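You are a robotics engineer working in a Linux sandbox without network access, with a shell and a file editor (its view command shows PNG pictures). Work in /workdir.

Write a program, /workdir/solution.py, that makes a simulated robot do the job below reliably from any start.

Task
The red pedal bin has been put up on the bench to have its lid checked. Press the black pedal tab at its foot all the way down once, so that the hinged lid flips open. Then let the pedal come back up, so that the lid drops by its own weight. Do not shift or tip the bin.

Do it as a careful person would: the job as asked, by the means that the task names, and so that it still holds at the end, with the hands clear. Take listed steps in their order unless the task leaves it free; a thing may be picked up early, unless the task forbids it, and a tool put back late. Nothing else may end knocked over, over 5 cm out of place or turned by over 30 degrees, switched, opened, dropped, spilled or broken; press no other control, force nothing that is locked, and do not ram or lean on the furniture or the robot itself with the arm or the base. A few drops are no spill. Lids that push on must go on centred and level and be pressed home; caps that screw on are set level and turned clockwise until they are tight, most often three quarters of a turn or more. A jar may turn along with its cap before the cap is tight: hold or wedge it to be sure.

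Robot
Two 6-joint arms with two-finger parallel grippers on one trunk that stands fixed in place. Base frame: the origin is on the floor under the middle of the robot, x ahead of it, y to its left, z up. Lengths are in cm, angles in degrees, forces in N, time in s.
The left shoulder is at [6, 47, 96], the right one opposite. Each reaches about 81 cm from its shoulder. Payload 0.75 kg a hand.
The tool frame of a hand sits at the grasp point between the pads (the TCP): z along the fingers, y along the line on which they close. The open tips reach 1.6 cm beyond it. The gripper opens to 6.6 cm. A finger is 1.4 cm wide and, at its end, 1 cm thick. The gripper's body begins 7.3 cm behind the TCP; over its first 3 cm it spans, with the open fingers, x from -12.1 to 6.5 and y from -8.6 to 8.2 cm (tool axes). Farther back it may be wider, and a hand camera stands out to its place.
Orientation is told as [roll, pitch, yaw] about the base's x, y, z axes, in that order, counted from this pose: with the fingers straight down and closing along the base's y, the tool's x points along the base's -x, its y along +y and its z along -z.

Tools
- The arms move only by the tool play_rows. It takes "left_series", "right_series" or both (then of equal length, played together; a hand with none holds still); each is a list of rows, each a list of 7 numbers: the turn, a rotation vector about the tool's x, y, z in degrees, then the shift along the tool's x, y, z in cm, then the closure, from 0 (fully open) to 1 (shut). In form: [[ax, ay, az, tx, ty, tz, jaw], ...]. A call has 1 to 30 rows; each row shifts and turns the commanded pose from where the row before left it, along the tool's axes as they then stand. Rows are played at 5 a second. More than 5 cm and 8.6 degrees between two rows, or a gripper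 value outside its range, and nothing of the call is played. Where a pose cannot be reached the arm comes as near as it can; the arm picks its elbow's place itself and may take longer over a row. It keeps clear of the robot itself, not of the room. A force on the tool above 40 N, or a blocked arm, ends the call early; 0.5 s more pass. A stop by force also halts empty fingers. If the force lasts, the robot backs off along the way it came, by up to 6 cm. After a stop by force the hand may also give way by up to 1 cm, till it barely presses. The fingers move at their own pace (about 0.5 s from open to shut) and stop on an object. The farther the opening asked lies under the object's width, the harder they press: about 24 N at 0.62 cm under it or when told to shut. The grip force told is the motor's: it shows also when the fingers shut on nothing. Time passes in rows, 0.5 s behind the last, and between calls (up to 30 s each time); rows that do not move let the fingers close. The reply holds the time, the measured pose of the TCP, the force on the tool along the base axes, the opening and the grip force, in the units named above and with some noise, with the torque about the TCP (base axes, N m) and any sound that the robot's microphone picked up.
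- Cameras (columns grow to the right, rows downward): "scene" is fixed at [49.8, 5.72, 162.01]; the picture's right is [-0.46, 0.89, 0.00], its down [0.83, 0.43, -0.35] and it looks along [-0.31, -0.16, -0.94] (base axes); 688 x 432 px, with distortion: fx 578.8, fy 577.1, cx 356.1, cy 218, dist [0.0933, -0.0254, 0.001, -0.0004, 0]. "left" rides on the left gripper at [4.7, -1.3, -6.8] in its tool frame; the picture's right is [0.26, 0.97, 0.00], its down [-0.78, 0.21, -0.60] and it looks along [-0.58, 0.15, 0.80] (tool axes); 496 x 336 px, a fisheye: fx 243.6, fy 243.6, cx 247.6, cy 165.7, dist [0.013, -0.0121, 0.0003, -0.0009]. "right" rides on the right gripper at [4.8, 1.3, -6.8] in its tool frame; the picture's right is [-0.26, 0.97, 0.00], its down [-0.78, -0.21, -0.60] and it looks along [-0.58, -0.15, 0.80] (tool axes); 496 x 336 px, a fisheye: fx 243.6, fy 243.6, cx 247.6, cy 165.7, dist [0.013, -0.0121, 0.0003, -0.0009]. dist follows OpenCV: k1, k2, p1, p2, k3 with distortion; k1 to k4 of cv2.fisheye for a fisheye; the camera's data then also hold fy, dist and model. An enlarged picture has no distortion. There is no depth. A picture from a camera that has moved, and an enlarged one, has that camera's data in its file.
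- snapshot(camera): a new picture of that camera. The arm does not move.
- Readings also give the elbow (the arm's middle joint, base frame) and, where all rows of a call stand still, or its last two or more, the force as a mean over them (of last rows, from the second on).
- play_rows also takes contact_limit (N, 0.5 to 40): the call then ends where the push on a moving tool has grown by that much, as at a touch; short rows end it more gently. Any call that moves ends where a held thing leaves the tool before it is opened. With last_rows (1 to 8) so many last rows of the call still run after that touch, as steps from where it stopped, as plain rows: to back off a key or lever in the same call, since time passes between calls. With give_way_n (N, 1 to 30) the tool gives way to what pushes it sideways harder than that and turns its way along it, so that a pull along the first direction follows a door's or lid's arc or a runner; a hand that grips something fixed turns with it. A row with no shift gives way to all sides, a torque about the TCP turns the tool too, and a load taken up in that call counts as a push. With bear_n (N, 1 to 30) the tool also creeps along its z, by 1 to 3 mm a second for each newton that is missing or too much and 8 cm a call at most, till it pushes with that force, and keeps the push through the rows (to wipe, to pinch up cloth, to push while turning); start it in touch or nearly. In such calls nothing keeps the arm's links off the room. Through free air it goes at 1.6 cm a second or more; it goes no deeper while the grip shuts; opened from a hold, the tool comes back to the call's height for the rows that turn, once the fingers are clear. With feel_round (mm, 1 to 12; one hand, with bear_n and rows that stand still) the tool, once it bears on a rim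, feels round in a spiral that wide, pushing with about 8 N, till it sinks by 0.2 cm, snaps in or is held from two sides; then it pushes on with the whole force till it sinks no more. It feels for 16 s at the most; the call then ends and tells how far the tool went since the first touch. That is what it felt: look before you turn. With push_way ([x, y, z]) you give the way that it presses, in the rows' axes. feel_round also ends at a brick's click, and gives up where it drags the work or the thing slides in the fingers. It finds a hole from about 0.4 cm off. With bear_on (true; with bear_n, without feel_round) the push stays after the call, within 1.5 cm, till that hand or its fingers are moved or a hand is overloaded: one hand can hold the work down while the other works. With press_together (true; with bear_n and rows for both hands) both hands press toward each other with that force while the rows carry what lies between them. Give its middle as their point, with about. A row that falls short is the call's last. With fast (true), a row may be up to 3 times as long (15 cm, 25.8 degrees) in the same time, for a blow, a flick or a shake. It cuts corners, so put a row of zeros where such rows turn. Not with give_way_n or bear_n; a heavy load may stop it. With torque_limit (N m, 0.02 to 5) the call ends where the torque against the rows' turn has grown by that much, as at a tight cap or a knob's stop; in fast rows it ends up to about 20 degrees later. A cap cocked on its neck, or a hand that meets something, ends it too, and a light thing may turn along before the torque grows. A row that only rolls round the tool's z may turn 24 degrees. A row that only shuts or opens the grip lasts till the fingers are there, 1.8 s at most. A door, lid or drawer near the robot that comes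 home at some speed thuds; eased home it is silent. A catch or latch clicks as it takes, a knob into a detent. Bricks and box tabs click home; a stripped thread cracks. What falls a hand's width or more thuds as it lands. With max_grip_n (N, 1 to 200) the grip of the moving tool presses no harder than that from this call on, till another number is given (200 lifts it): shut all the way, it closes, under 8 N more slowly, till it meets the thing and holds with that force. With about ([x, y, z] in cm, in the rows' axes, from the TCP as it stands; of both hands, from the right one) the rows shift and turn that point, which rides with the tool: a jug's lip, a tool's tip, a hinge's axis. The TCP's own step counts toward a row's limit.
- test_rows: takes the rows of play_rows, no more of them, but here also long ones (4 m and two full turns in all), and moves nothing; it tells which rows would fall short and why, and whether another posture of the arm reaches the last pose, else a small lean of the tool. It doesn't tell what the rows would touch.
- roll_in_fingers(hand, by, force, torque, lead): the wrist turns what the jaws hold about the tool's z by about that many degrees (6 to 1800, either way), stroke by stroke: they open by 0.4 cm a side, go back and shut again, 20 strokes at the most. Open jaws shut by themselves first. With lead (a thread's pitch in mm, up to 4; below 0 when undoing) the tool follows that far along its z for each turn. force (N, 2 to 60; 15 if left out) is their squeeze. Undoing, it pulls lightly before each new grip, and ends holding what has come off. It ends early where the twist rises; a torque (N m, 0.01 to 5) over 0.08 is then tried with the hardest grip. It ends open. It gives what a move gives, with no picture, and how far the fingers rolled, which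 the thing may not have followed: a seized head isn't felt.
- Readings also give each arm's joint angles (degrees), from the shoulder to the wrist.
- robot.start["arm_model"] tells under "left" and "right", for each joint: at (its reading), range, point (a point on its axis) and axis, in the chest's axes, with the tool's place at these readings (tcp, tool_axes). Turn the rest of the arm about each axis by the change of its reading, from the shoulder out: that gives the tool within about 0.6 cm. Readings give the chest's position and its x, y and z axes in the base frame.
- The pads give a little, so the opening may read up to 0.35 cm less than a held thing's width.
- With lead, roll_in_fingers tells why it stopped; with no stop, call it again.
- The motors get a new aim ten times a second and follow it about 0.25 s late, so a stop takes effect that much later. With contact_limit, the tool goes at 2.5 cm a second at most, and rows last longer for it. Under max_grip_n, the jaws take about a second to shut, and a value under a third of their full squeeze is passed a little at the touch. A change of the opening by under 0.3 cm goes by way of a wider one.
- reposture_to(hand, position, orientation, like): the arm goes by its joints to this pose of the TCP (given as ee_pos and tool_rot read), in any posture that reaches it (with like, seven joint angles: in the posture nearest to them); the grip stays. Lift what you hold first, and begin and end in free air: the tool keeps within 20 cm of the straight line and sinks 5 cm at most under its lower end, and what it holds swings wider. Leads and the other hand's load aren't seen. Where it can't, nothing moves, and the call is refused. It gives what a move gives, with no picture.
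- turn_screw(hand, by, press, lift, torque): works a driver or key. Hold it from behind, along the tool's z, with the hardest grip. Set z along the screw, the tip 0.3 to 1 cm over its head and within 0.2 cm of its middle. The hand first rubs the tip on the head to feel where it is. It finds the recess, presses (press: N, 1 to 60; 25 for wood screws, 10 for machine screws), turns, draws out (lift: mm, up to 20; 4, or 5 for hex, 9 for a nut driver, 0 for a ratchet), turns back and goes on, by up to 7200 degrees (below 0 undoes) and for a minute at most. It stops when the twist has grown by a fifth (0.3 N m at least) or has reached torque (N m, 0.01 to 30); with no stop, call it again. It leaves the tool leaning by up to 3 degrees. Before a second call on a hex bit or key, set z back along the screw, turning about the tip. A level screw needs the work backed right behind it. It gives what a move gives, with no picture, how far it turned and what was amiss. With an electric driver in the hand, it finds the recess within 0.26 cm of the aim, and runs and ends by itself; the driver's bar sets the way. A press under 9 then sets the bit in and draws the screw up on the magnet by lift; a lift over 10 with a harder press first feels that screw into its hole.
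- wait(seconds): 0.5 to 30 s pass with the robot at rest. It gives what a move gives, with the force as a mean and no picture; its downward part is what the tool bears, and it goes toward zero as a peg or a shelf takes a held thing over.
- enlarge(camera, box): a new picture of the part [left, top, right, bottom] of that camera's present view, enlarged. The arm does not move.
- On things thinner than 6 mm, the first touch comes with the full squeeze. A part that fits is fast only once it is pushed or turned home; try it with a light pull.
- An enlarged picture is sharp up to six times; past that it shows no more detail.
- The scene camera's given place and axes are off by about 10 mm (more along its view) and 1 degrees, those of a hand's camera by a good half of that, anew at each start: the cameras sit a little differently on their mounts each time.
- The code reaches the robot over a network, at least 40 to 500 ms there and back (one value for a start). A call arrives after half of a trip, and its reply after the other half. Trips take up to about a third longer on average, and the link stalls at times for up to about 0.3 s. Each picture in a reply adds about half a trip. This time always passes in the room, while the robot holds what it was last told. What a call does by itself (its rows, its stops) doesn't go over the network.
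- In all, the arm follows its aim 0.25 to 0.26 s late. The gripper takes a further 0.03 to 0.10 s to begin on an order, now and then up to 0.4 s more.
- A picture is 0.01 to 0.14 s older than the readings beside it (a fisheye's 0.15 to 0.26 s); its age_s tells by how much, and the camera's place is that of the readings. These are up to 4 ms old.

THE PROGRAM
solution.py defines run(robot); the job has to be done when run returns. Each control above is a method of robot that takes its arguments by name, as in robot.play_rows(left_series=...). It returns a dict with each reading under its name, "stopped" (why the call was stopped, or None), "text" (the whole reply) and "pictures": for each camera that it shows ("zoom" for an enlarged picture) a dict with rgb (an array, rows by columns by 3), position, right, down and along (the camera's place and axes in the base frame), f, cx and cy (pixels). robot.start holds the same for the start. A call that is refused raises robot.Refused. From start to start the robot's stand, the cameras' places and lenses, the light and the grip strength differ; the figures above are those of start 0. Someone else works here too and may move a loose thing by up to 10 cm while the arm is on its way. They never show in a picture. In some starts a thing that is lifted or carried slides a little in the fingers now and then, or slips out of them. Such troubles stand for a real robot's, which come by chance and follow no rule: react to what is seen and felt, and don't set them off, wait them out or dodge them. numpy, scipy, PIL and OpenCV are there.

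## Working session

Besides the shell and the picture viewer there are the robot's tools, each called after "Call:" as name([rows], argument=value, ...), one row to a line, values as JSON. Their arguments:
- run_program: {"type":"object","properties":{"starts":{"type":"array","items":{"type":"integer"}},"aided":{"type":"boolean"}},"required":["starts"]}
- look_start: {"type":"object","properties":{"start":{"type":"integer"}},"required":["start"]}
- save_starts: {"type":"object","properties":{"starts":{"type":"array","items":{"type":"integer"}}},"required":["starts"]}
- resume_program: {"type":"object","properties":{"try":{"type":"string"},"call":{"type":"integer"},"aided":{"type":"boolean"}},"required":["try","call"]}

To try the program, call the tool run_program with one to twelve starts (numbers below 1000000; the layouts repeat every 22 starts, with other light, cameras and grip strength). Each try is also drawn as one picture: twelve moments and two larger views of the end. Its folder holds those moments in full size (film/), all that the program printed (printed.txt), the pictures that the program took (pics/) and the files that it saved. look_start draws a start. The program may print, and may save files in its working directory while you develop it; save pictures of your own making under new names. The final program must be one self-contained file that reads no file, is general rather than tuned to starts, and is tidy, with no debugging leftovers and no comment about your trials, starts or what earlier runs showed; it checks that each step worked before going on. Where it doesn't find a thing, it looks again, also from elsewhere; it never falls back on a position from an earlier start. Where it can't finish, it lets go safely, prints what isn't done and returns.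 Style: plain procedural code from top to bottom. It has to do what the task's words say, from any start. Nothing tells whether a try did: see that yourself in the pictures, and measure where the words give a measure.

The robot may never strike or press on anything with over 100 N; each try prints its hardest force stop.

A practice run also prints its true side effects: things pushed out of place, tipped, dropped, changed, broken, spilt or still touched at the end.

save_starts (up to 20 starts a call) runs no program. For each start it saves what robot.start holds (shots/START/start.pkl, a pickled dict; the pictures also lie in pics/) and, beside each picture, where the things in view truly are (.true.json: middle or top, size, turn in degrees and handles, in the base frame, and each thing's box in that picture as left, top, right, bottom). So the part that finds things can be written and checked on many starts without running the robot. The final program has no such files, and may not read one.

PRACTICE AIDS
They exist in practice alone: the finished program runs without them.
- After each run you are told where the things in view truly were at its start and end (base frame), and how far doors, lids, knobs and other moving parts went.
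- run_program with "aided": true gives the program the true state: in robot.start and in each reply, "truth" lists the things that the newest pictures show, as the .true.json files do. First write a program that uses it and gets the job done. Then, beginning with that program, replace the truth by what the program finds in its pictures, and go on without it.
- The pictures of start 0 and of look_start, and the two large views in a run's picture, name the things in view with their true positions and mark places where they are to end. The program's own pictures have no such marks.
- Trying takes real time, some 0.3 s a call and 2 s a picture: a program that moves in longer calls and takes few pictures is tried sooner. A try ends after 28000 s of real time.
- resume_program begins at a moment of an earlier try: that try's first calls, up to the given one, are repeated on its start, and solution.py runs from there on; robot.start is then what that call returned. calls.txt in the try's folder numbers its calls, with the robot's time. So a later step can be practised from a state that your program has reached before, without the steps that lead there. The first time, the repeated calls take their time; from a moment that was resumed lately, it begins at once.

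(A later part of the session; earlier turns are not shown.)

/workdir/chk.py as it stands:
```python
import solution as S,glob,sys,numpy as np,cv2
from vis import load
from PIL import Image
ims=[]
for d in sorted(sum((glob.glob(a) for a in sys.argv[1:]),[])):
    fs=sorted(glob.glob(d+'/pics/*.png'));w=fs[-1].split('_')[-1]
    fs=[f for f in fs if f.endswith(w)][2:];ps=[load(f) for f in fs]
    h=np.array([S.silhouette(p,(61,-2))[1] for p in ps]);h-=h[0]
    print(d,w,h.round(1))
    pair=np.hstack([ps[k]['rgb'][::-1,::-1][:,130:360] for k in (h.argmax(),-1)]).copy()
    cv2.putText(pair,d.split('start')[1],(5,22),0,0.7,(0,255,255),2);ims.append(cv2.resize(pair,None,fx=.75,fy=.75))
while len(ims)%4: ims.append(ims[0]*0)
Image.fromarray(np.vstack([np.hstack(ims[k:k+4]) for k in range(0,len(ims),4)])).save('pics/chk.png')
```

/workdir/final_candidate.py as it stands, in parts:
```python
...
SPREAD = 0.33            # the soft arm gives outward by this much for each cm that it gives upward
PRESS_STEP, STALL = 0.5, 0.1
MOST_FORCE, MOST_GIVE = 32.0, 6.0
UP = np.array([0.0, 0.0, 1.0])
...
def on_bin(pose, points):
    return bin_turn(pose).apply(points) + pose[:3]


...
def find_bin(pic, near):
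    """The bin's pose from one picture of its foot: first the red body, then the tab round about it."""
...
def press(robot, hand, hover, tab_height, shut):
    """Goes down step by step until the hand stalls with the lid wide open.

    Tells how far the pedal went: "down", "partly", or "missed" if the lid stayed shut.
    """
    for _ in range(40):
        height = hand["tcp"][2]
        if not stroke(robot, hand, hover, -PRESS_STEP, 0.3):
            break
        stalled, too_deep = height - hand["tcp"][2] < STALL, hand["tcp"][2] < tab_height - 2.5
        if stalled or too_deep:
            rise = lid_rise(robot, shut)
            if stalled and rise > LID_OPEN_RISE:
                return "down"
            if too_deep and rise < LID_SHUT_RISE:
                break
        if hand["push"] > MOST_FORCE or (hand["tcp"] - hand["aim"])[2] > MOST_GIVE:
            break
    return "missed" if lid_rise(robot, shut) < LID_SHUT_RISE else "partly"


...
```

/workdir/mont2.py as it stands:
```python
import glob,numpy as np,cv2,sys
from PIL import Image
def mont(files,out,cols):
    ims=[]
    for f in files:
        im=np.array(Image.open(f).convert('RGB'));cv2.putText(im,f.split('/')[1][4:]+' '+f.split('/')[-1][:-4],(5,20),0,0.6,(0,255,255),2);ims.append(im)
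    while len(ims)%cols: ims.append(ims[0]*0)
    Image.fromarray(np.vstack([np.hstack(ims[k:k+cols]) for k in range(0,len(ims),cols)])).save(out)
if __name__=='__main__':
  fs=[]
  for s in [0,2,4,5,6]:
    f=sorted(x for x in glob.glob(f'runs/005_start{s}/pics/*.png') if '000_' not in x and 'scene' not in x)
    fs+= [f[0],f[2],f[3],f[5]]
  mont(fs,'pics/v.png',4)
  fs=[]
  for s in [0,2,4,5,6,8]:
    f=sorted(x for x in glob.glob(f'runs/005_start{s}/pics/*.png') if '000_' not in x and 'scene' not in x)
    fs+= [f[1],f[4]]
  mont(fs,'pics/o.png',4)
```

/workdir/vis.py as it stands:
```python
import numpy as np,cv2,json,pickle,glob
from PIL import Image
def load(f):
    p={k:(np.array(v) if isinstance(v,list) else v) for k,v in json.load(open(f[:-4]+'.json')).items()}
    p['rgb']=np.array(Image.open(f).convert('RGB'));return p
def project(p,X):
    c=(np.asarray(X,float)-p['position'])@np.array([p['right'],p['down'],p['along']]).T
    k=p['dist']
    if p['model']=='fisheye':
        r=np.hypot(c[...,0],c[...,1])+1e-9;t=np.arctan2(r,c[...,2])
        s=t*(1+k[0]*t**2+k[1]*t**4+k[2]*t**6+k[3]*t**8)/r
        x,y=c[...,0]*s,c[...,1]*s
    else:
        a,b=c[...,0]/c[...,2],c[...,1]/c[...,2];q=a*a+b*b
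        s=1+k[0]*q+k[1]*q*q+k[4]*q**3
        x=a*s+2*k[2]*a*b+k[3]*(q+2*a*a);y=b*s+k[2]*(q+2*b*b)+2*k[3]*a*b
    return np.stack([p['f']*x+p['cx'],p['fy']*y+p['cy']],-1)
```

View /workdir/pics/chk.png

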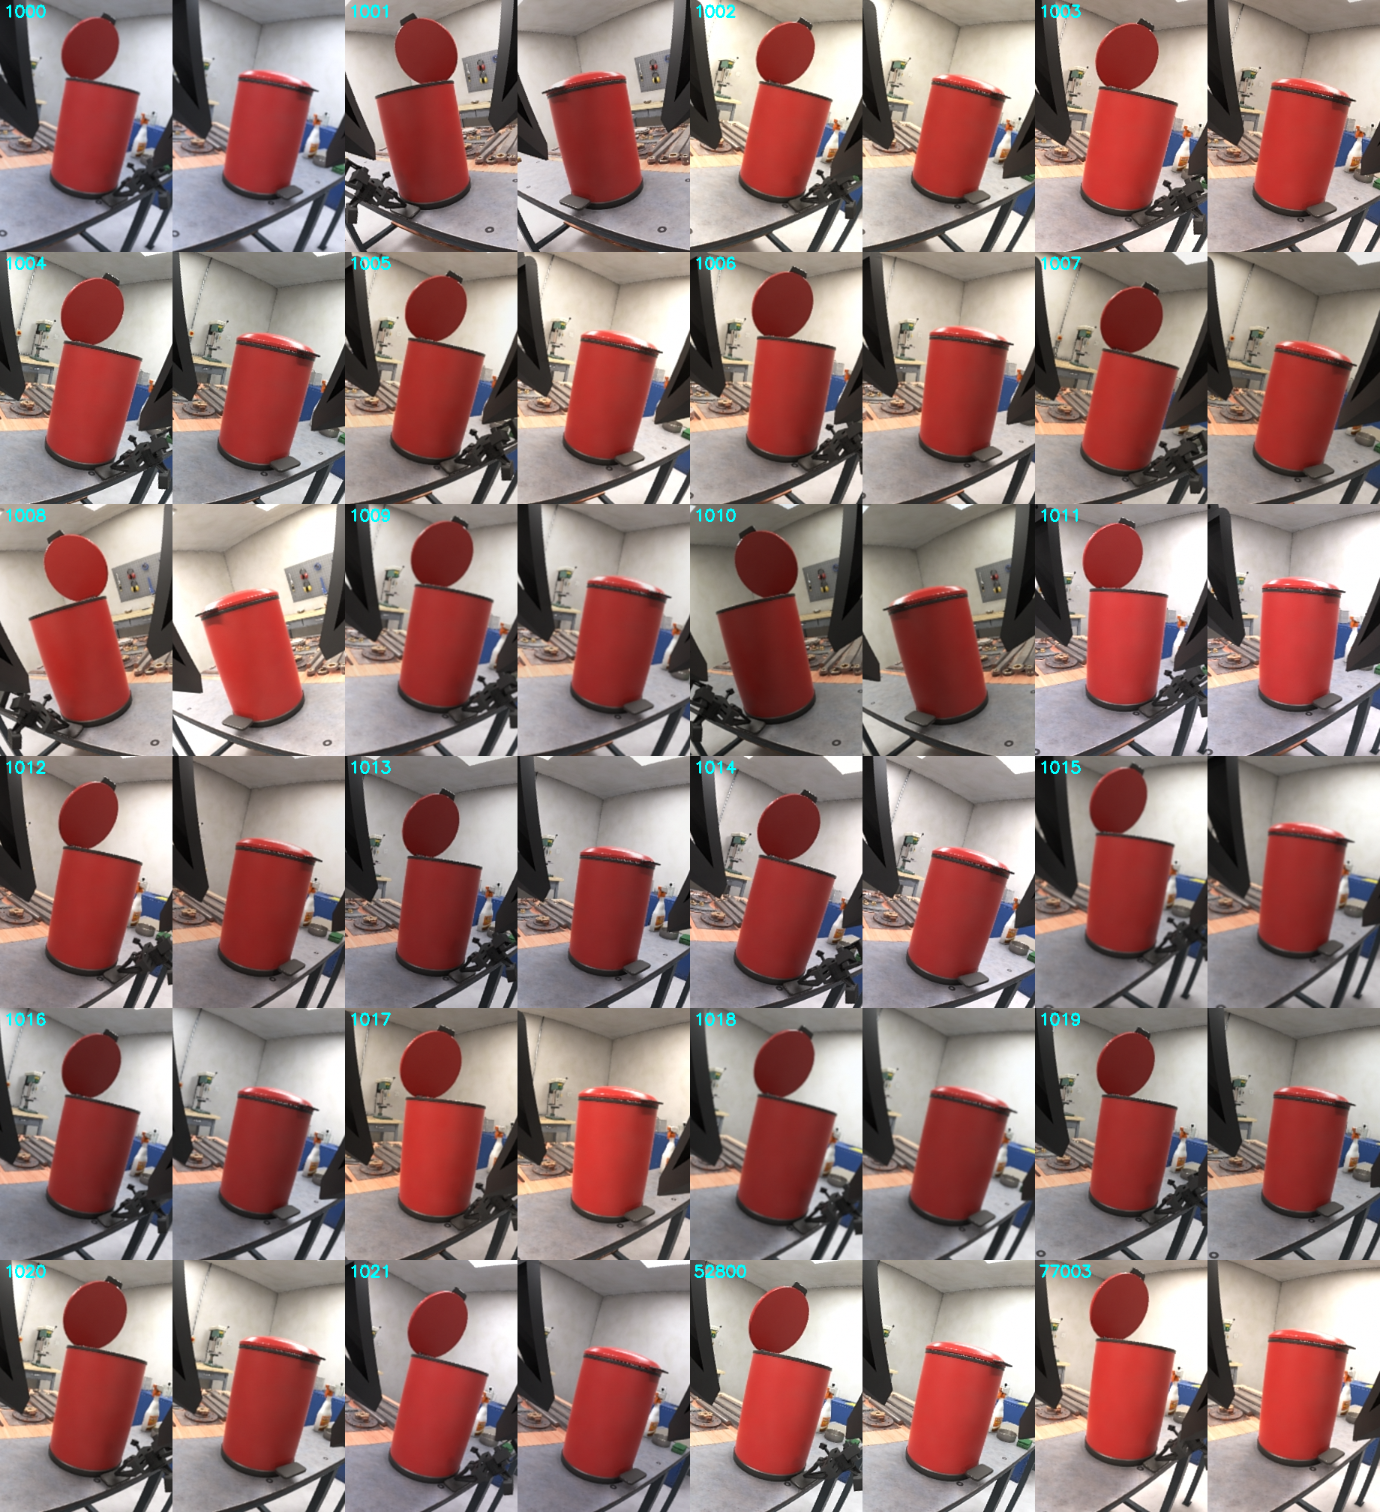

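```bash
cd /workdir; python - <<'E'
s=open('solution.py').read()
s=s.replace('hand["tcp"][2] < tab_height - 2.5','hand["tcp"][2] < tab_height - MISS_DEPTH')
s=s.replace('''PRESS_STEP, STALL = 0.5, 0.1
''','''MISS_DEPTH = 3.5         # this far below the tab with the lid still shut, the fingertip has gone past it
PRESS_STEP, STALL = 0.5, 0.1
''')
open('solution.py','w').write(s)
E
python -c "import solution"; diff solution.py final_candidate.py; awk 'length>120' solution.py
```

```text
27d26
< MISS_DEPTH = 3.5         # this far below the tab with the lid still shut, the fingertip has gone past it
415c414
<         stalled, too_deep = height - hand["tcp"][2] < STALL, hand["tcp"][2] < tab_height - MISS_DEPTH
---
>         stalled, too_deep = height - hand["tcp"][2] < STALL, hand["tcp"][2] < tab_height - 2.5
```

Call:
run_program(starts=[2200,2201,2202,2203,2204,2205,2206,2207,2208,2209,2210,2211])

```text
start 2200: the program ran to its end; ended at 87 s after 58 calls; force stops 0; side effects: none; picture: runs/011_start2200/film.png
truly, at the start (base frame, cm): rag bin pedal middle [43.0, -5.0, 85.9], turned to -0.0 degrees (shut 0.0, open 6.0); rag bin middle [58.0, -5.0, 99.2], turned -90.0 degrees; rag bin lid middle [57.9, -5.0, 118.3], turned to -0.0 degrees (shut 0.0, open 94.0); oiling sponge middle [45.5, -55.0, 83.6]; open oil tin middle [56.5, -54.0, 84.0], turned -90.0 degrees
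truly, at the end (base frame, cm): rag bin pedal middle [43.0, -5.0, 85.9], turned to -0.0 degrees (shut 0.0, open 6.0); rag bin lid middle [57.9, -5.0, 118.3], turned to -0.0 degrees (shut 0.0, open 94.0); rag bin middle [58.0, -5.0, 99.2], turned -90.0 degrees
truly, parts that move: rag bin pedal turns from 0 (shut) to 6 (open) degrees: -0 at the start, -0 to 6.5 on the way, -0 at the end; rag bin lid turns from 0 (shut) to 94 (open) degrees: -0 at the start, -0 to 34.8 on the way, -0 at the end
Done: the pedal went all the way down once, the lid opened and has dropped shut.

start 2201: the program ran to its end; ended at 95 s after 62 calls; force stops 0; side effects: none; picture: runs/011_start2201/film.png
truly, at the start (base frame, cm): rag bin pedal middle [48.0, -5.0, 85.9], turned to -0.0 degrees (shut 0.0, open 6.0); rag bin middle [63.0, -5.0, 99.2], turned -90.0 degrees; rag bin lid middle [62.9, -5.0, 118.3], turned to -0.0 degrees (shut 0.0, open 94.0)
truly, at the end (base frame, cm): rag bin pedal middle [48.0, -5.0, 85.9], turned to -0.0 degrees (shut 0.0, open 6.0); rag bin lid middle [62.9, -5.0, 118.3], turned to -0.0 degrees (shut 0.0, open 94.0); rag bin middle [63.0, -5.0, 99.2], turned -90.0 degrees
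truly, parts that move: rag bin pedal turns from 0 (shut) to 6 (open) degrees: -0 at the start, -0 to 6.5 on the way, -0 at the end; rag bin lid turns from 0 (shut) to 94 (open) degrees: -0 at the start, -0 to 42.2 on the way, -0 at the end
Done: the pedal went all the way down once, the lid opened and has dropped shut.

start 2202: the program ran to its end; ended at 75 s after 59 calls; force stops 0; side effects: none; picture: runs/011_start2202/film.png
truly, at the start (base frame, cm): rag bin pedal middle [48.0, 0.0, 85.9], turned to -0.0 degrees (shut 0.0, open 6.0); rag bin lid middle [62.9, 0.0, 118.3], turned to -0.0 degrees (shut 0.0, open 94.0); rag bin middle [63.0, 0.0, 99.2], turned -90.0 degrees
truly, at the end (base frame, cm): rag bin pedal middle [48.0, 0.0, 85.9], turned to -0.0 degrees (shut 0.0, open 6.0); rag bin lid middle [62.9, 0.0, 118.3], turned to -0.0 degrees (shut 0.0, open 94.0); rag bin middle [63.0, 0.0, 99.2], turned -90.0 degrees
truly, parts that move: rag bin pedal turns from 0 (shut) to 6 (open) degrees: -0 at the start, -0 to 6.5 on the way, -0 at the end; rag bin lid turns from 0 (shut) to 94 (open) degrees: -0 at the start, -0 to 44.2 on the way, -0 at the end
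Done: the pedal went all the way down once, the lid opened and has dropped shut.

start 2203: the program ran to its end; ended at 77 s after 56 calls; force stops 0; side effects: none; picture: runs/011_start2203/film.png
truly, at the start (base frame, cm): rag bin pedal middle [43.0, -5.0, 85.9], turned to -0.0 degrees (shut 0.0, open 6.0); rag bin middle [58.0, -5.0, 99.2], turned -90.0 degrees; rag bin lid middle [57.9, -5.0, 118.3], turned to -0.0 degrees (shut 0.0, open 94.0)
truly, at the end (base frame, cm): rag bin pedal middle [43.0, -5.0, 85.9], turned to -0.0 degrees (shut 0.0, open 6.0); rag bin lid middle [57.9, -5.0, 118.3], turned to -0.0 degrees (shut 0.0, open 94.0); rag bin middle [58.0, -5.0, 99.2], turned -90.0 degrees
truly, parts that move: rag bin pedal turns from 0 (shut) to 6 (open) degrees: -0 at the start, -0 to 6.5 on the way, -0 at the end; rag bin lid turns from 0 (shut) to 94 (open) degrees: -0 at the start, -0 to 34.5 on the way, -0 at the end
Done: the pedal went all the way down once, the lid opened and has dropped shut.

start 2204: the program ran to its end; ended at 79 s after 61 calls; force stops 0; side effects: none; picture: runs/011_start2204/film.png
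truly, at the start (base frame, cm): rag bin pedal middle [48.0, -5.0, 85.9], turned to -0.0 degrees (shut 0.0, open 6.0); rag bin lid middle [62.9, -5.0, 118.3], turned to -0.0 degrees (shut 0.0, open 94.0); rag bin middle [63.0, -5.0, 99.2], turned -90.0 degrees
truly, at the end (base frame, cm): rag bin pedal middle [48.0, -5.0, 85.9], turned to -0.0 degrees (shut 0.0, open 6.0); rag bin lid middle [62.9, -5.0, 118.3], turned to -0.0 degrees (shut 0.0, open 94.0); rag bin middle [63.0, -5.0, 99.2], turned -90.0 degrees
truly, parts that move: rag bin pedal turns from 0 (shut) to 6 (open) degrees: -0 at the start, -0 to 6.5 on the way, -0 at the end; rag bin lid turns from 0 (shut) to 94 (open) degrees: -0 at the start, -0 to 37.1 on the way, -0 at the end
Done: the pedal went all the way down once, the lid opened and has dropped shut.

start 2205: the program ran to its end; ended at 82 s after 63 calls; force stops 0; side effects: none; picture: runs/011_start2205/film.png
truly, at the start (base frame, cm): rag bin pedal middle [48.0, 0.0, 85.9], turned to -0.0 degrees (shut 0.0, open 6.0); rag bin middle [63.0, 0.0, 99.2], turned -90.0 degrees; rag bin lid middle [62.9, 0.0, 118.3], turned to -0.0 degrees (shut 0.0, open 94.0)
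truly, at the end (base frame, cm): rag bin pedal middle [48.0, 0.0, 85.9], turned to -0.0 degrees (shut 0.0, open 6.0); rag bin lid middle [62.9, 0.0, 118.3], turned to -0.0 degrees (shut 0.0, open 94.0); oiling sponge middle [50.5, -50.0, 83.6]; rag bin middle [63.0, 0.0, 99.2], turned -90.0 degrees
truly, parts that move: rag bin pedal turns from 0 (shut) to 6 (open) degrees: -0 at the start, -0 to 6.5 on the way, -0 at the end; rag bin lid turns from 0 (shut) to 94 (open) degrees: -0 at the start, -0 to 39.3 on the way, -0 at the end
Done: the pedal went all the way down once, the lid opened and has dropped shut.

start 2206: the program ran to its end; ended at 96 s after 73 calls; force stops 0; side effects: none; picture: runs/011_start2206/film.png
truly, at the start (base frame, cm): rag bin pedal middle [43.0, -5.0, 85.9], turned to -0.0 degrees (shut 0.0, open 6.0); rag bin lid middle [57.9, -5.0, 118.3], turned to -0.0 degrees (shut 0.0, open 94.0); rag bin middle [58.0, -5.0, 99.2], turned -90.0 degrees; oiling sponge middle [45.5, -55.0, 83.6]; open oil tin middle [56.5, -54.0, 84.0], turned -90.0 degrees; degreaser spray trigger middle [67.0, -53.3, 104.5], turned to -0.0 degrees (shut 0.0, open 20.0)
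truly, at the end (base frame, cm): rag bin pedal middle [43.0, -5.0, 85.9], turned to -0.0 degrees (shut 0.0, open 6.0); rag bin lid middle [57.9, -5.0, 118.3], turned to -0.0 degrees (shut 0.0, open 94.0); rag bin middle [58.0, -5.0, 99.2], turned -90.0 degrees
truly, parts that move: rag bin pedal turns from 0 (shut) to 6 (open) degrees: -0 at the start, -0 to 6.5 on the way, -0 at the end; rag bin lid turns from 0 (shut) to 94 (open) degrees: -0 at the start, -0 to 43.7 on the way, -0 at the end; degreaser spray trigger turns from 0 (shut) to 20 (open) degrees: -0 at the start, -0 to -0 on the way, -0 at the end
Done: the pedal went all the way down once, the lid opened and has dropped shut.

start 2207: the program ran to its end; ended at 86 s after 60 calls; force stops 0; side effects: none; picture: runs/011_start2207/film.png
truly, at the start (base frame, cm): rag bin pedal middle [48.0, -5.0, 85.9], turned to -0.0 degrees (shut 0.0, open 6.0); rag bin middle [63.0, -5.0, 99.2], turned -90.0 degrees; rag bin lid middle [62.9, -5.0, 118.3], turned to -0.0 degrees (shut 0.0, open 94.0)
truly, at the end (base frame, cm): rag bin pedal middle [48.0, -4.9, 85.9], turned to -0.0 degrees (shut 0.0, open 6.0); rag bin lid middle [62.9, -5.0, 118.3], turned to -0.0 degrees (shut 0.0, open 94.0); rag bin middle [63.0, -5.0, 99.2], turned -90.0 degrees
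truly, parts that move: rag bin pedal turns from 0 (shut) to 6 (open) degrees: -0 at the start, -0 to 6.5 on the way, -0 at the end; rag bin lid turns from 0 (shut) to 94 (open) degrees: -0 at the start, -0 to 42.7 on the way, -0 at the end
Done: the pedal went all the way down once, the lid opened and has dropped shut.

start 2208: the program ran to its end; ended at 86 s after 61 calls; force stops 0; side effects: none; picture: runs/011_start2208/film.png
truly, at the start (base frame, cm): rag bin pedal middle [48.0, 0.0, 85.9], turned to -0.0 degrees (shut 0.0, open 6.0); rag bin lid middle [62.9, 0.0, 118.3], turned to -0.0 degrees (shut 0.0, open 94.0); rag bin middle [63.0, 0.0, 99.2], turned -90.0 degrees
truly, at the end (base frame, cm): rag bin pedal middle [48.0, 0.0, 85.9], turned to -0.0 degrees (shut 0.0, open 6.0); rag bin lid middle [62.9, 0.0, 118.3], turned to -0.0 degrees (shut 0.0, open 94.0); rag bin middle [63.0, 0.0, 99.2], turned -90.0 degrees
truly, parts that move: rag bin pedal turns from 0 (shut) to 6 (open) degrees: -0 at the start, -0 to 6.5 on the way, -0 at the end; rag bin lid turns from 0 (shut) to 94 (open) degrees: -0 at the start, -0 to 38.7 on the way, -0 at the end
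Done: the pedal went all the way down once, the lid opened and has dropped shut.

start 2209: the program ran to its end; ended at 77 s after 55 calls; force stops 0; side effects: none; picture: runs/011_start2209/film.png
truly, at the start (base frame, cm): rag bin pedal middle [43.0, -5.0, 85.9], turned to -0.0 degrees (shut 0.0, open 6.0); rag bin lid middle [57.9, -5.0, 118.3], turned to -0.0 degrees (shut 0.0, open 94.0); rag bin middle [58.0, -5.0, 99.2], turned -90.0 degrees
truly, at the end (base frame, cm): rag bin pedal middle [43.0, -5.0, 85.9], turned to -0.0 degrees (shut 0.0, open 6.0); rag bin lid middle [57.9, -5.0, 118.3], turned to -0.0 degrees (shut 0.0, open 94.0); rag bin middle [58.0, -5.0, 99.2], turned -90.0 degrees
truly, parts that move: rag bin pedal turns from 0 (shut) to 6 (open) degrees: -0 at the start, -0 to 6.5 on the way, -0 at the end; rag bin lid turns from 0 (shut) to 94 (open) degrees: -0 at the start, -0 to 39 on the way, -0 at the end
Done: the pedal went all the way down once, the lid opened and has dropped shut.

start 2210: the program ran to its end; ended at 85 s after 59 calls; force stops 0; side effects: none; picture: runs/011_start2210/film.png
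truly, at the start (base frame, cm): rag bin pedal middle [48.0, -5.0, 85.9], turned to -0.0 degrees (shut 0.0, open 6.0); rag bin middle [63.0, -5.0, 99.2], turned -90.0 degrees; rag bin lid middle [62.9, -5.0, 118.3], turned to -0.0 degrees (shut 0.0, open 94.0)
truly, at the end (base frame, cm): rag bin pedal middle [48.0, -5.0, 85.9], turned to -0.0 degrees (shut 0.0, open 6.0); rag bin lid middle [62.9, -5.0, 118.3], turned to -0.0 degrees (shut 0.0, open 94.0); rag bin middle [63.0, -5.0, 99.2], turned -90.0 degrees
truly, parts that move: rag bin pedal turns from 0 (shut) to 6 (open) degrees: -0 at the start, -0 to 6.5 on the way, -0 at the end; rag bin lid turns from 0 (shut) to 94 (open) degrees: -0 at the start, -0 to 43.4 on the way, -0 at the end
Done: the pedal went all the way down once, the lid opened and has dropped shut.

start 2211: the program ran to its end; ended at 81 s after 57 calls; force stops 0; side effects: none; picture: runs/011_start2211/film.png
truly, at the start (base frame, cm): rag bin pedal middle [48.0, 0.0, 85.9], turned to -0.0 degrees (shut 0.0, open 6.0); rag bin lid middle [62.9, 0.0, 118.3], turned to -0.0 degrees (shut 0.0, open 94.0); rag bin middle [63.0, 0.0, 99.2], turned -90.0 degrees
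truly, at the end (base frame, cm): rag bin pedal middle [48.0, 0.0, 85.9], turned to -0.0 degrees (shut 0.0, open 6.0); rag bin lid middle [62.9, 0.0, 118.3], turned to -0.0 degrees (shut 0.0, open 94.0); rag bin middle [63.0, 0.0, 99.2], turned -90.0 degrees
truly, parts that move: rag bin pedal turns from 0 (shut) to 6 (open) degrees: -0 at the start, -0 to 6.5 on the way, -0 at the end; rag bin lid turns from 0 (shut) to 94 (open) degrees: -0 at the start, -0 to 40.2 on the way, -0 at the end
Done: the pedal went all the way down once, the lid opened and has dropped shut.
```

Call:
run_program(starts=[31415,92653,58979,323846,264338,327950,288419,716939,937510,582097,494459,230781])

```text
start 31415: the program ran to its end; ended at 85 s after 59 calls; force stops 0; side effects: none; picture: runs/012_start31415/film.png
truly, at the start (base frame, cm): rag bin pedal middle [48.0, 0.0, 85.9], turned to -0.0 degrees (shut 0.0, open 6.0); rag bin middle [63.0, 0.0, 99.2], turned -90.0 degrees; rag bin lid middle [62.9, 0.0, 118.3], turned to -0.0 degrees (shut 0.0, open 94.0)
truly, at the end (base frame, cm): rag bin pedal middle [48.0, 0.0, 85.9], turned to -0.0 degrees (shut 0.0, open 6.0); rag bin lid middle [62.9, 0.0, 118.3], turned to -0.0 degrees (shut 0.0, open 94.0); oiling sponge middle [50.5, -50.0, 83.6]; rag bin middle [63.0, 0.0, 99.2], turned -90.0 degrees
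truly, parts that move: rag bin pedal turns from 0 (shut) to 6 (open) degrees: -0 at the start, -0 to 6.5 on the way, -0 at the end; rag bin lid turns from 0 (shut) to 94 (open) degrees: -0 at the start, -0 to 42 on the way, -0 at the end
Done: the pedal went all the way down once, the lid opened and has dropped shut.

start 92653: the program ran to its end; ended at 90 s after 64 calls; force stops 0; side effects: none; picture: runs/012_start92653/film.png
truly, at the start (base frame, cm): rag bin pedal middle [48.0, 0.0, 85.9], turned to -0.0 degrees (shut 0.0, open 6.0); rag bin lid middle [62.9, 0.0, 118.3], turned to -0.0 degrees (shut 0.0, open 94.0); rag bin middle [63.0, 0.0, 99.2], turned -90.0 degrees
truly, at the end (base frame, cm): rag bin pedal middle [48.0, 0.0, 85.9], turned to -0.0 degrees (shut 0.0, open 6.0); rag bin lid middle [62.9, 0.0, 118.3], turned to -0.0 degrees (shut 0.0, open 94.0); rag bin middle [63.0, 0.0, 99.2], turned -90.0 degrees
truly, parts that move: rag bin pedal turns from 0 (shut) to 6 (open) degrees: -0 at the start, -0 to 6.5 on the way, -0 at the end; rag bin lid turns from 0 (shut) to 94 (open) degrees: -0 at the start, -0 to 38.7 on the way, -0 at the end
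Done: the pedal went all the way down once, the lid opened and has dropped shut.

start 58979: the program ran to its end; ended at 90 s after 64 calls; force stops 0; side effects: none; picture: runs/012_start58979/film.png
truly, at the start (base frame, cm): rag bin pedal middle [48.0, 0.0, 85.9], turned to -0.0 degrees (shut 0.0, open 6.0); rag bin lid middle [62.9, 0.0, 118.3], turned to -0.0 degrees (shut 0.0, open 94.0); rag bin middle [63.0, 0.0, 99.2], turned -90.0 degrees
truly, at the end (base frame, cm): rag bin pedal middle [48.0, 0.0, 85.9], turned to -0.0 degrees (shut 0.0, open 6.0); rag bin lid middle [62.9, 0.0, 118.3], turned to -0.0 degrees (shut 0.0, open 94.0); oiling sponge middle [50.5, -50.0, 83.6]; rag bin middle [63.0, 0.0, 99.2], turned -90.0 degrees
truly, parts that move: rag bin pedal turns from 0 (shut) to 6 (open) degrees: -0 at the start, -0 to 6.5 on the way, -0 at the end; rag bin lid turns from 0 (shut) to 94 (open) degrees: -0 at the start, -0 to 39 on the way, -0 at the end
Done: the pedal went all the way down once, the lid opened and has dropped shut.

start 323846: the program ran to its end; ended at 83 s after 54 calls; force stops 0; side effects: none; picture: runs/012_start323846/film.png
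truly, at the start (base frame, cm): rag bin pedal middle [43.0, -5.0, 85.9], turned to -0.0 degrees (shut 0.0, open 6.0); rag bin middle [58.0, -5.0, 99.2], turned -90.0 degrees; rag bin lid middle [57.9, -5.0, 118.3], turned to -0.0 degrees (shut 0.0, open 94.0)
truly, at the end (base frame, cm): rag bin pedal middle [43.0, -5.0, 85.9], turned to -0.0 degrees (shut 0.0, open 6.0); rag bin lid middle [57.9, -5.0, 118.3], turned to -0.0 degrees (shut 0.0, open 94.0); rag bin middle [58.0, -5.0, 99.2], turned -90.0 degrees
truly, parts that move: rag bin pedal turns from 0 (shut) to 6 (open) degrees: -0 at the start, -0 to 6.5 on the way, -0 at the end; rag bin lid turns from 0 (shut) to 94 (open) degrees: -0 at the start, -0 to 39 on the way, -0 at the end
Done: the pedal went all the way down once, the lid opened and has dropped shut.

start 264338: the program ran to its end; ended at 82 s after 60 calls; force stops 0; side effects: none; picture: runs/012_start264338/film.png
truly, at the start (base frame, cm): rag bin pedal middle [48.0, 0.0, 85.9], turned to -0.0 degrees (shut 0.0, open 6.0); rag bin middle [63.0, 0.0, 99.2], turned -90.0 degrees; rag bin lid middle [62.9, 0.0, 118.3], turned to -0.0 degrees (shut 0.0, open 94.0)
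truly, at the end (base frame, cm): rag bin pedal middle [48.0, 0.0, 85.9], turned to -0.0 degrees (shut 0.0, open 6.0); rag bin lid middle [62.9, 0.0, 118.3], turned to -0.0 degrees (shut 0.0, open 94.0); rag bin middle [63.0, 0.0, 99.2], turned -90.0 degrees
truly, parts that move: rag bin pedal turns from 0 (shut) to 6 (open) degrees: -0 at the start, -0 to 6.5 on the way, -0 at the end; rag bin lid turns from 0 (shut) to 94 (open) degrees: -0 at the start, -0 to 40.7 on the way, -0 at the end
Done: the pedal went all the way down once, the lid opened and has dropped shut.

start 327950: the program ran to its end; ended at 76 s after 58 calls; force stops 0; side effects: none; picture: runs/012_start327950/film.png
truly, at the start (base frame, cm): rag bin pedal middle [48.0, 0.0, 85.9], turned to -0.0 degrees (shut 0.0, open 6.0); rag bin middle [63.0, 0.0, 99.2], turned -90.0 degrees; rag bin lid middle [62.9, 0.0, 118.3], turned to -0.0 degrees (shut 0.0, open 94.0); oiling sponge middle [50.5, -50.0, 83.6]; open oil tin middle [61.5, -49.0, 84.0], turned -90.0 degrees
truly, at the end (base frame, cm): rag bin pedal middle [48.0, 0.0, 85.9], turned to -0.0 degrees (shut 0.0, open 6.0); rag bin lid middle [62.9, 0.0, 118.3], turned to -0.0 degrees (shut 0.0, open 94.0); rag bin middle [63.0, 0.0, 99.2], turned -90.0 degrees
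truly, parts that move: rag bin pedal turns from 0 (shut) to 6 (open) degrees: -0 at the start, -0 to 6.5 on the way, -0 at the end; rag bin lid turns from 0 (shut) to 94 (open) degrees: -0 at the start, -0 to 42 on the way, -0 at the end
Done: the pedal went all the way down once, the lid opened and has dropped shut.

start 288419: the program ran to its end; ended at 73 s after 60 calls; force stops 0; side effects: none; picture: runs/012_start288419/film.png
truly, at the start (base frame, cm): rag bin pedal middle [48.0, 0.0, 85.9], turned to -0.0 degrees (shut 0.0, open 6.0); rag bin middle [63.0, 0.0, 99.2], turned -90.0 degrees; rag bin lid middle [62.9, 0.0, 118.3], turned to -0.0 degrees (shut 0.0, open 94.0)
truly, at the end (base frame, cm): rag bin pedal middle [48.0, 0.0, 85.9], turned to -0.0 degrees (shut 0.0, open 6.0); rag bin lid middle [62.9, 0.0, 118.3], turned to -0.0 degrees (shut 0.0, open 94.0); rag bin middle [63.0, 0.0, 99.2], turned -90.0 degrees
truly, parts that move: rag bin pedal turns from 0 (shut) to 6 (open) degrees: -0 at the start, -0 to 6.5 on the way, -0 at the end; rag bin lid turns from 0 (shut) to 94 (open) degrees: -0 at the start, -0 to 39.2 on the way, -0 at the end
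Done: the pedal went all the way down once, the lid opened and has dropped shut.

start 716939: the program ran to its end; ended at 74 s after 58 calls; force stops 0; side effects: none; picture: runs/012_start716939/film.png
truly, at the start (base frame, cm): rag bin pedal middle [43.0, -5.0, 85.9], turned to -0.0 degrees (shut 0.0, open 6.0); rag bin middle [58.0, -5.0, 99.2], turned -90.0 degrees; rag bin lid middle [57.9, -5.0, 118.3], turned to -0.0 degrees (shut 0.0, open 94.0)
truly, at the end (base frame, cm): rag bin pedal middle [43.0, -5.0, 85.9], turned to -0.0 degrees (shut 0.0, open 6.0); rag bin lid middle [57.9, -5.0, 118.3], turned to -0.0 degrees (shut 0.0, open 94.0); rag bin middle [58.0, -5.0, 99.2], turned -90.0 degrees
truly, parts that move: rag bin pedal turns from 0 (shut) to 6 (open) degrees: -0 at the start, -0 to 6.5 on the way, -0 at the end; rag bin lid turns from 0 (shut) to 94 (open) degrees: -0 at the start, -0 to 39.3 on the way, -0 at the end
Done: the pedal went all the way down once, the lid opened and has dropped shut.

start 937510: the program ran to its end; ended at 91 s after 60 calls; force stops 0; side effects: none; picture: runs/012_start937510/film.png
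truly, at the start (base frame, cm): rag bin pedal middle [48.0, 0.0, 85.9], turned to -0.0 degrees (shut 0.0, open 6.0); rag bin middle [63.0, 0.0, 99.2], turned -90.0 degrees; rag bin lid middle [62.9, 0.0, 118.3], turned to -0.0 degrees (shut 0.0, open 94.0)
truly, at the end (base frame, cm): rag bin pedal middle [48.0, 0.0, 85.9], turned to -0.0 degrees (shut 0.0, open 6.0); rag bin lid middle [62.9, 0.0, 118.3], turned to -0.0 degrees (shut 0.0, open 94.0); oiling sponge middle [50.5, -50.0, 83.6]; rag bin middle [63.0, 0.0, 99.2], turned -90.0 degrees
truly, parts that move: rag bin pedal turns from 0 (shut) to 6 (open) degrees: -0 at the start, -0 to 6.5 on the way, -0 at the end; rag bin lid turns from 0 (shut) to 94 (open) degrees: -0 at the start, -0 to 39.1 on the way, -0 at the end
Done: the pedal went all the way down once, the lid opened and has dropped shut.

start 582097: the program ran to its end; ended at 74 s after 59 calls; force stops 0; side effects: none; picture: runs/012_start582097/film.png
truly, at the start (base frame, cm): rag bin pedal middle [48.0, 0.0, 85.9], turned to -0.0 degrees (shut 0.0, open 6.0); rag bin lid middle [62.9, 0.0, 118.3], turned to -0.0 degrees (shut 0.0, open 94.0); rag bin middle [63.0, 0.0, 99.2], turned -90.0 degrees
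truly, at the end (base frame, cm): rag bin pedal middle [48.0, 0.0, 85.9], turned to -0.0 degrees (shut 0.0, open 6.0); rag bin lid middle [62.9, 0.0, 118.3], turned to -0.0 degrees (shut 0.0, open 94.0); rag bin middle [63.0, 0.0, 99.2], turned -90.0 degrees
truly, parts that move: rag bin pedal turns from 0 (shut) to 6 (open) degrees: -0 at the start, -0 to 6.5 on the way, -0 at the end; rag bin lid turns from 0 (shut) to 94 (open) degrees: -0 at the start, -0 to 37.5 on the way, -0 at the end
Done: the pedal went all the way down once, the lid opened and has dropped shut.

start 494459: the program ran to its end; ended at 76 s after 58 calls; force stops 0; side effects: none; picture: runs/012_start494459/film.png
truly, at the start (base frame, cm): rag bin pedal middle [43.0, -5.0, 85.9], turned to -0.0 degrees (shut 0.0, open 6.0); rag bin lid middle [57.9, -5.0, 118.3], turned to -0.0 degrees (shut 0.0, open 94.0); rag bin middle [58.0, -5.0, 99.2], turned -90.0 degrees
truly, at the end (base frame, cm): rag bin pedal middle [43.0, -5.0, 85.9], turned to -0.0 degrees (shut 0.0, open 6.0); rag bin lid middle [57.9, -5.0, 118.3], turned to -0.0 degrees (shut 0.0, open 94.0); rag bin middle [58.0, -5.0, 99.2], turned -90.0 degrees
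truly, parts that move: rag bin pedal turns from 0 (shut) to 6 (open) degrees: -0 at the start, -0 to 6.5 on the way, -0 at the end; rag bin lid turns from 0 (shut) to 94 (open) degrees: -0 at the start, -0 to 38.2 on the way, -0 at the end
Done: the pedal went all the way down once, the lid opened and has dropped shut.

start 230781: the program ran to its end; ended at 79 s after 59 calls; force stops 0; side effects: none; picture: runs/012_start230781/film.png
truly, at the start (base frame, cm): rag bin pedal middle [48.0, -5.0, 85.9], turned to -0.0 degrees (shut 0.0, open 6.0); rag bin middle [63.0, -5.0, 99.2], turned -90.0 degrees; rag bin lid middle [62.9, -5.0, 118.3], turned to -0.0 degrees (shut 0.0, open 94.0); oiling sponge middle [50.5, -55.0, 83.6]
truly, at the end (base frame, cm): rag bin pedal middle [48.0, -5.0, 85.9], turned to -0.0 degrees (shut 0.0, open 6.0); rag bin lid middle [62.9, -5.0, 118.3], turned to -0.0 degrees (shut 0.0, open 94.0); rag bin middle [63.0, -5.0, 99.2], turned -90.0 degrees
truly, parts that move: rag bin pedal turns from 0 (shut) to 6 (open) degrees: -0 at the start, -0 to 6.5 on the way, -0 at the end; rag bin lid turns from 0 (shut) to 94 (open) degrees: -0 at the start, -0 to 39 on the way, -0 at the end
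Done: the pedal went all the way down once, the lid opened and has dropped shut.
```

```bash
cd /workdir; python chk.py 'runs/011_*' 'runs/012_*'; ls runs/011_start2206/pics | grep png | tr '\n' ' '; echo; python - <<'E'
from mont2 import mont
import glob,numpy as np,solution as S
from vis import load
fs=sorted(glob.glob('runs/011_start2206/pics/*_right.png'))[1:]
mont(fs,'pics/m1.png',4)
for f in fs:
    q=S.find_bin(load(f),np.array([58.,-5,86]));print(f[-13:],None if q is None else (q.round(1),S.on_bin(q,S.PRESS_SPOT).round(1)))
E
grep -c -i thud runs/01[12]_*/calls.txt | tr '\n' ' ' | cut -c1-300; head -5 runs/011_start2206/calls.txt | cut -c1-200
```

```text
runs/011_start2200 left.png [ 0.  -0.  18.9 -0. ]
runs/011_start2201 left.png [ 0.  -0.1  0.4 17.3 17.3 -0. ]
runs/011_start2202 left.png [ 0.   0.   0.1 18.1 -0.1]
runs/011_start2203 left.png [ 0.  -0.  18.8 -0. ]
runs/011_start2204 left.png [ 0.   0.  -0.  17.3 -0.1]
runs/011_start2205 right.png [ 0.   0.   0.1 17.1 17.1  0.1]
runs/011_start2206 left.png [ 0.   0.  -0.   0.3 19.1  0. ]
runs/011_start2207 left.png [ 0.   0.   0.3 17.5  0. ]
runs/011_start2208 left.png [ 0.  -0.  18.5 18.5  0. ]
runs/011_start2209 left.png [ 0.   2.4 18.4 -0. ]
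runs/011_start2210 left.png [ 0.   0.   2.4 17.8 -0.1]
runs/011_start2211 left.png [ 0.  -0.   0.3 18.  -0. ]
runs/012_start230781 left.png [ 0.   0.   0.5 17.1  0. ]
runs/012_start264338 left.png [ 0.   0.1  0.4 18.6  0.1]
runs/012_start288419 left.png [ 0.   0.   0.  17.4  0.1]
runs/012_start31415 right.png [ 0.  -0.  -0.  17.1 -0. ]
runs/012_start323846 left.png [ 0.   0.  18.7 -0.1]
runs/012_start327950 left.png [ 0.   0.1  0.2 17.9  0.2]
runs/012_start494459 left.png [ 0.   0.  -0.  18.6 -0.1]
runs/012_start582097 left.png [ 0.  -0.   0.   0.5 17.7  0.1]
runs/012_start58979 right.png [ 0.  -0.   0.3 17.5 17.5 17.5 -0. ]
runs/012_start716939 left.png [ 0.  -0.   0.6 18.7 -0. ]
runs/012_start92653 left.png [ 0.   0.   0.1 18.1  0.1]
runs/012_start937510 right.png [ 0.   0.   0.6 16.6  0.1]
000_left.png 000_right.png 000_scene.png 008_scene.png 009_left.png 012_right.png 014_right.png 017_right.png 019_right.png 023_scene.png 024_left.png 027_right.png 029_right.png 032_right.png 034_right.png 035_left.png 048_left.png 050_left.png 061_left.png 087_left.png 
012_right.png None
014_right.png (array([59.1, -1.2, 90.1,  3.7, -5.1,  1. ]), array([43.4, -2.2, 88.6]))
017_right.png (array([58.8, -2.1, 88.7,  3.2, -3.6, -0.4]), array([43. , -3. , 87.7]))
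019_right.png (array([58.3, -2. , 88.4,  3.5, -3.8, -0.7]), array([42.5, -3. , 87.3]))
027_right.png None
029_right.png (array([59.4, -1.5, 90.1,  3.4, -5.1,  1.2]), array([43.7, -2.4, 88.7]))
032_right.png (array([58.8, -2. , 88.5,  3.2, -3.3, -0.8]), array([43.1, -2.9, 87.6]))
034_right.png (array([58.3, -2.1, 88.3,  3.5, -3.8, -0.5]), array([42.6, -3.1, 87.3]))
runs/011_start2200/calls.txt:0 runs/011_start2201/calls.txt:0 runs/011_start2202/calls.txt:0 runs/011_start2203/calls.txt:0 runs/011_start2204/calls.txt:0 runs/011_start2205/calls.txt:0 runs/011_start2206/calls.txt:0 runs/011_start2207/calls.txt:0 runs/011_start2208/calls.txt:0 runs/011_start2209/ca
1 3.3 s play_rows
2 5.9 s play_rows
3 7.6 s play_rows
4 10.7 s play_rows
5 13.9 s play_rows
```

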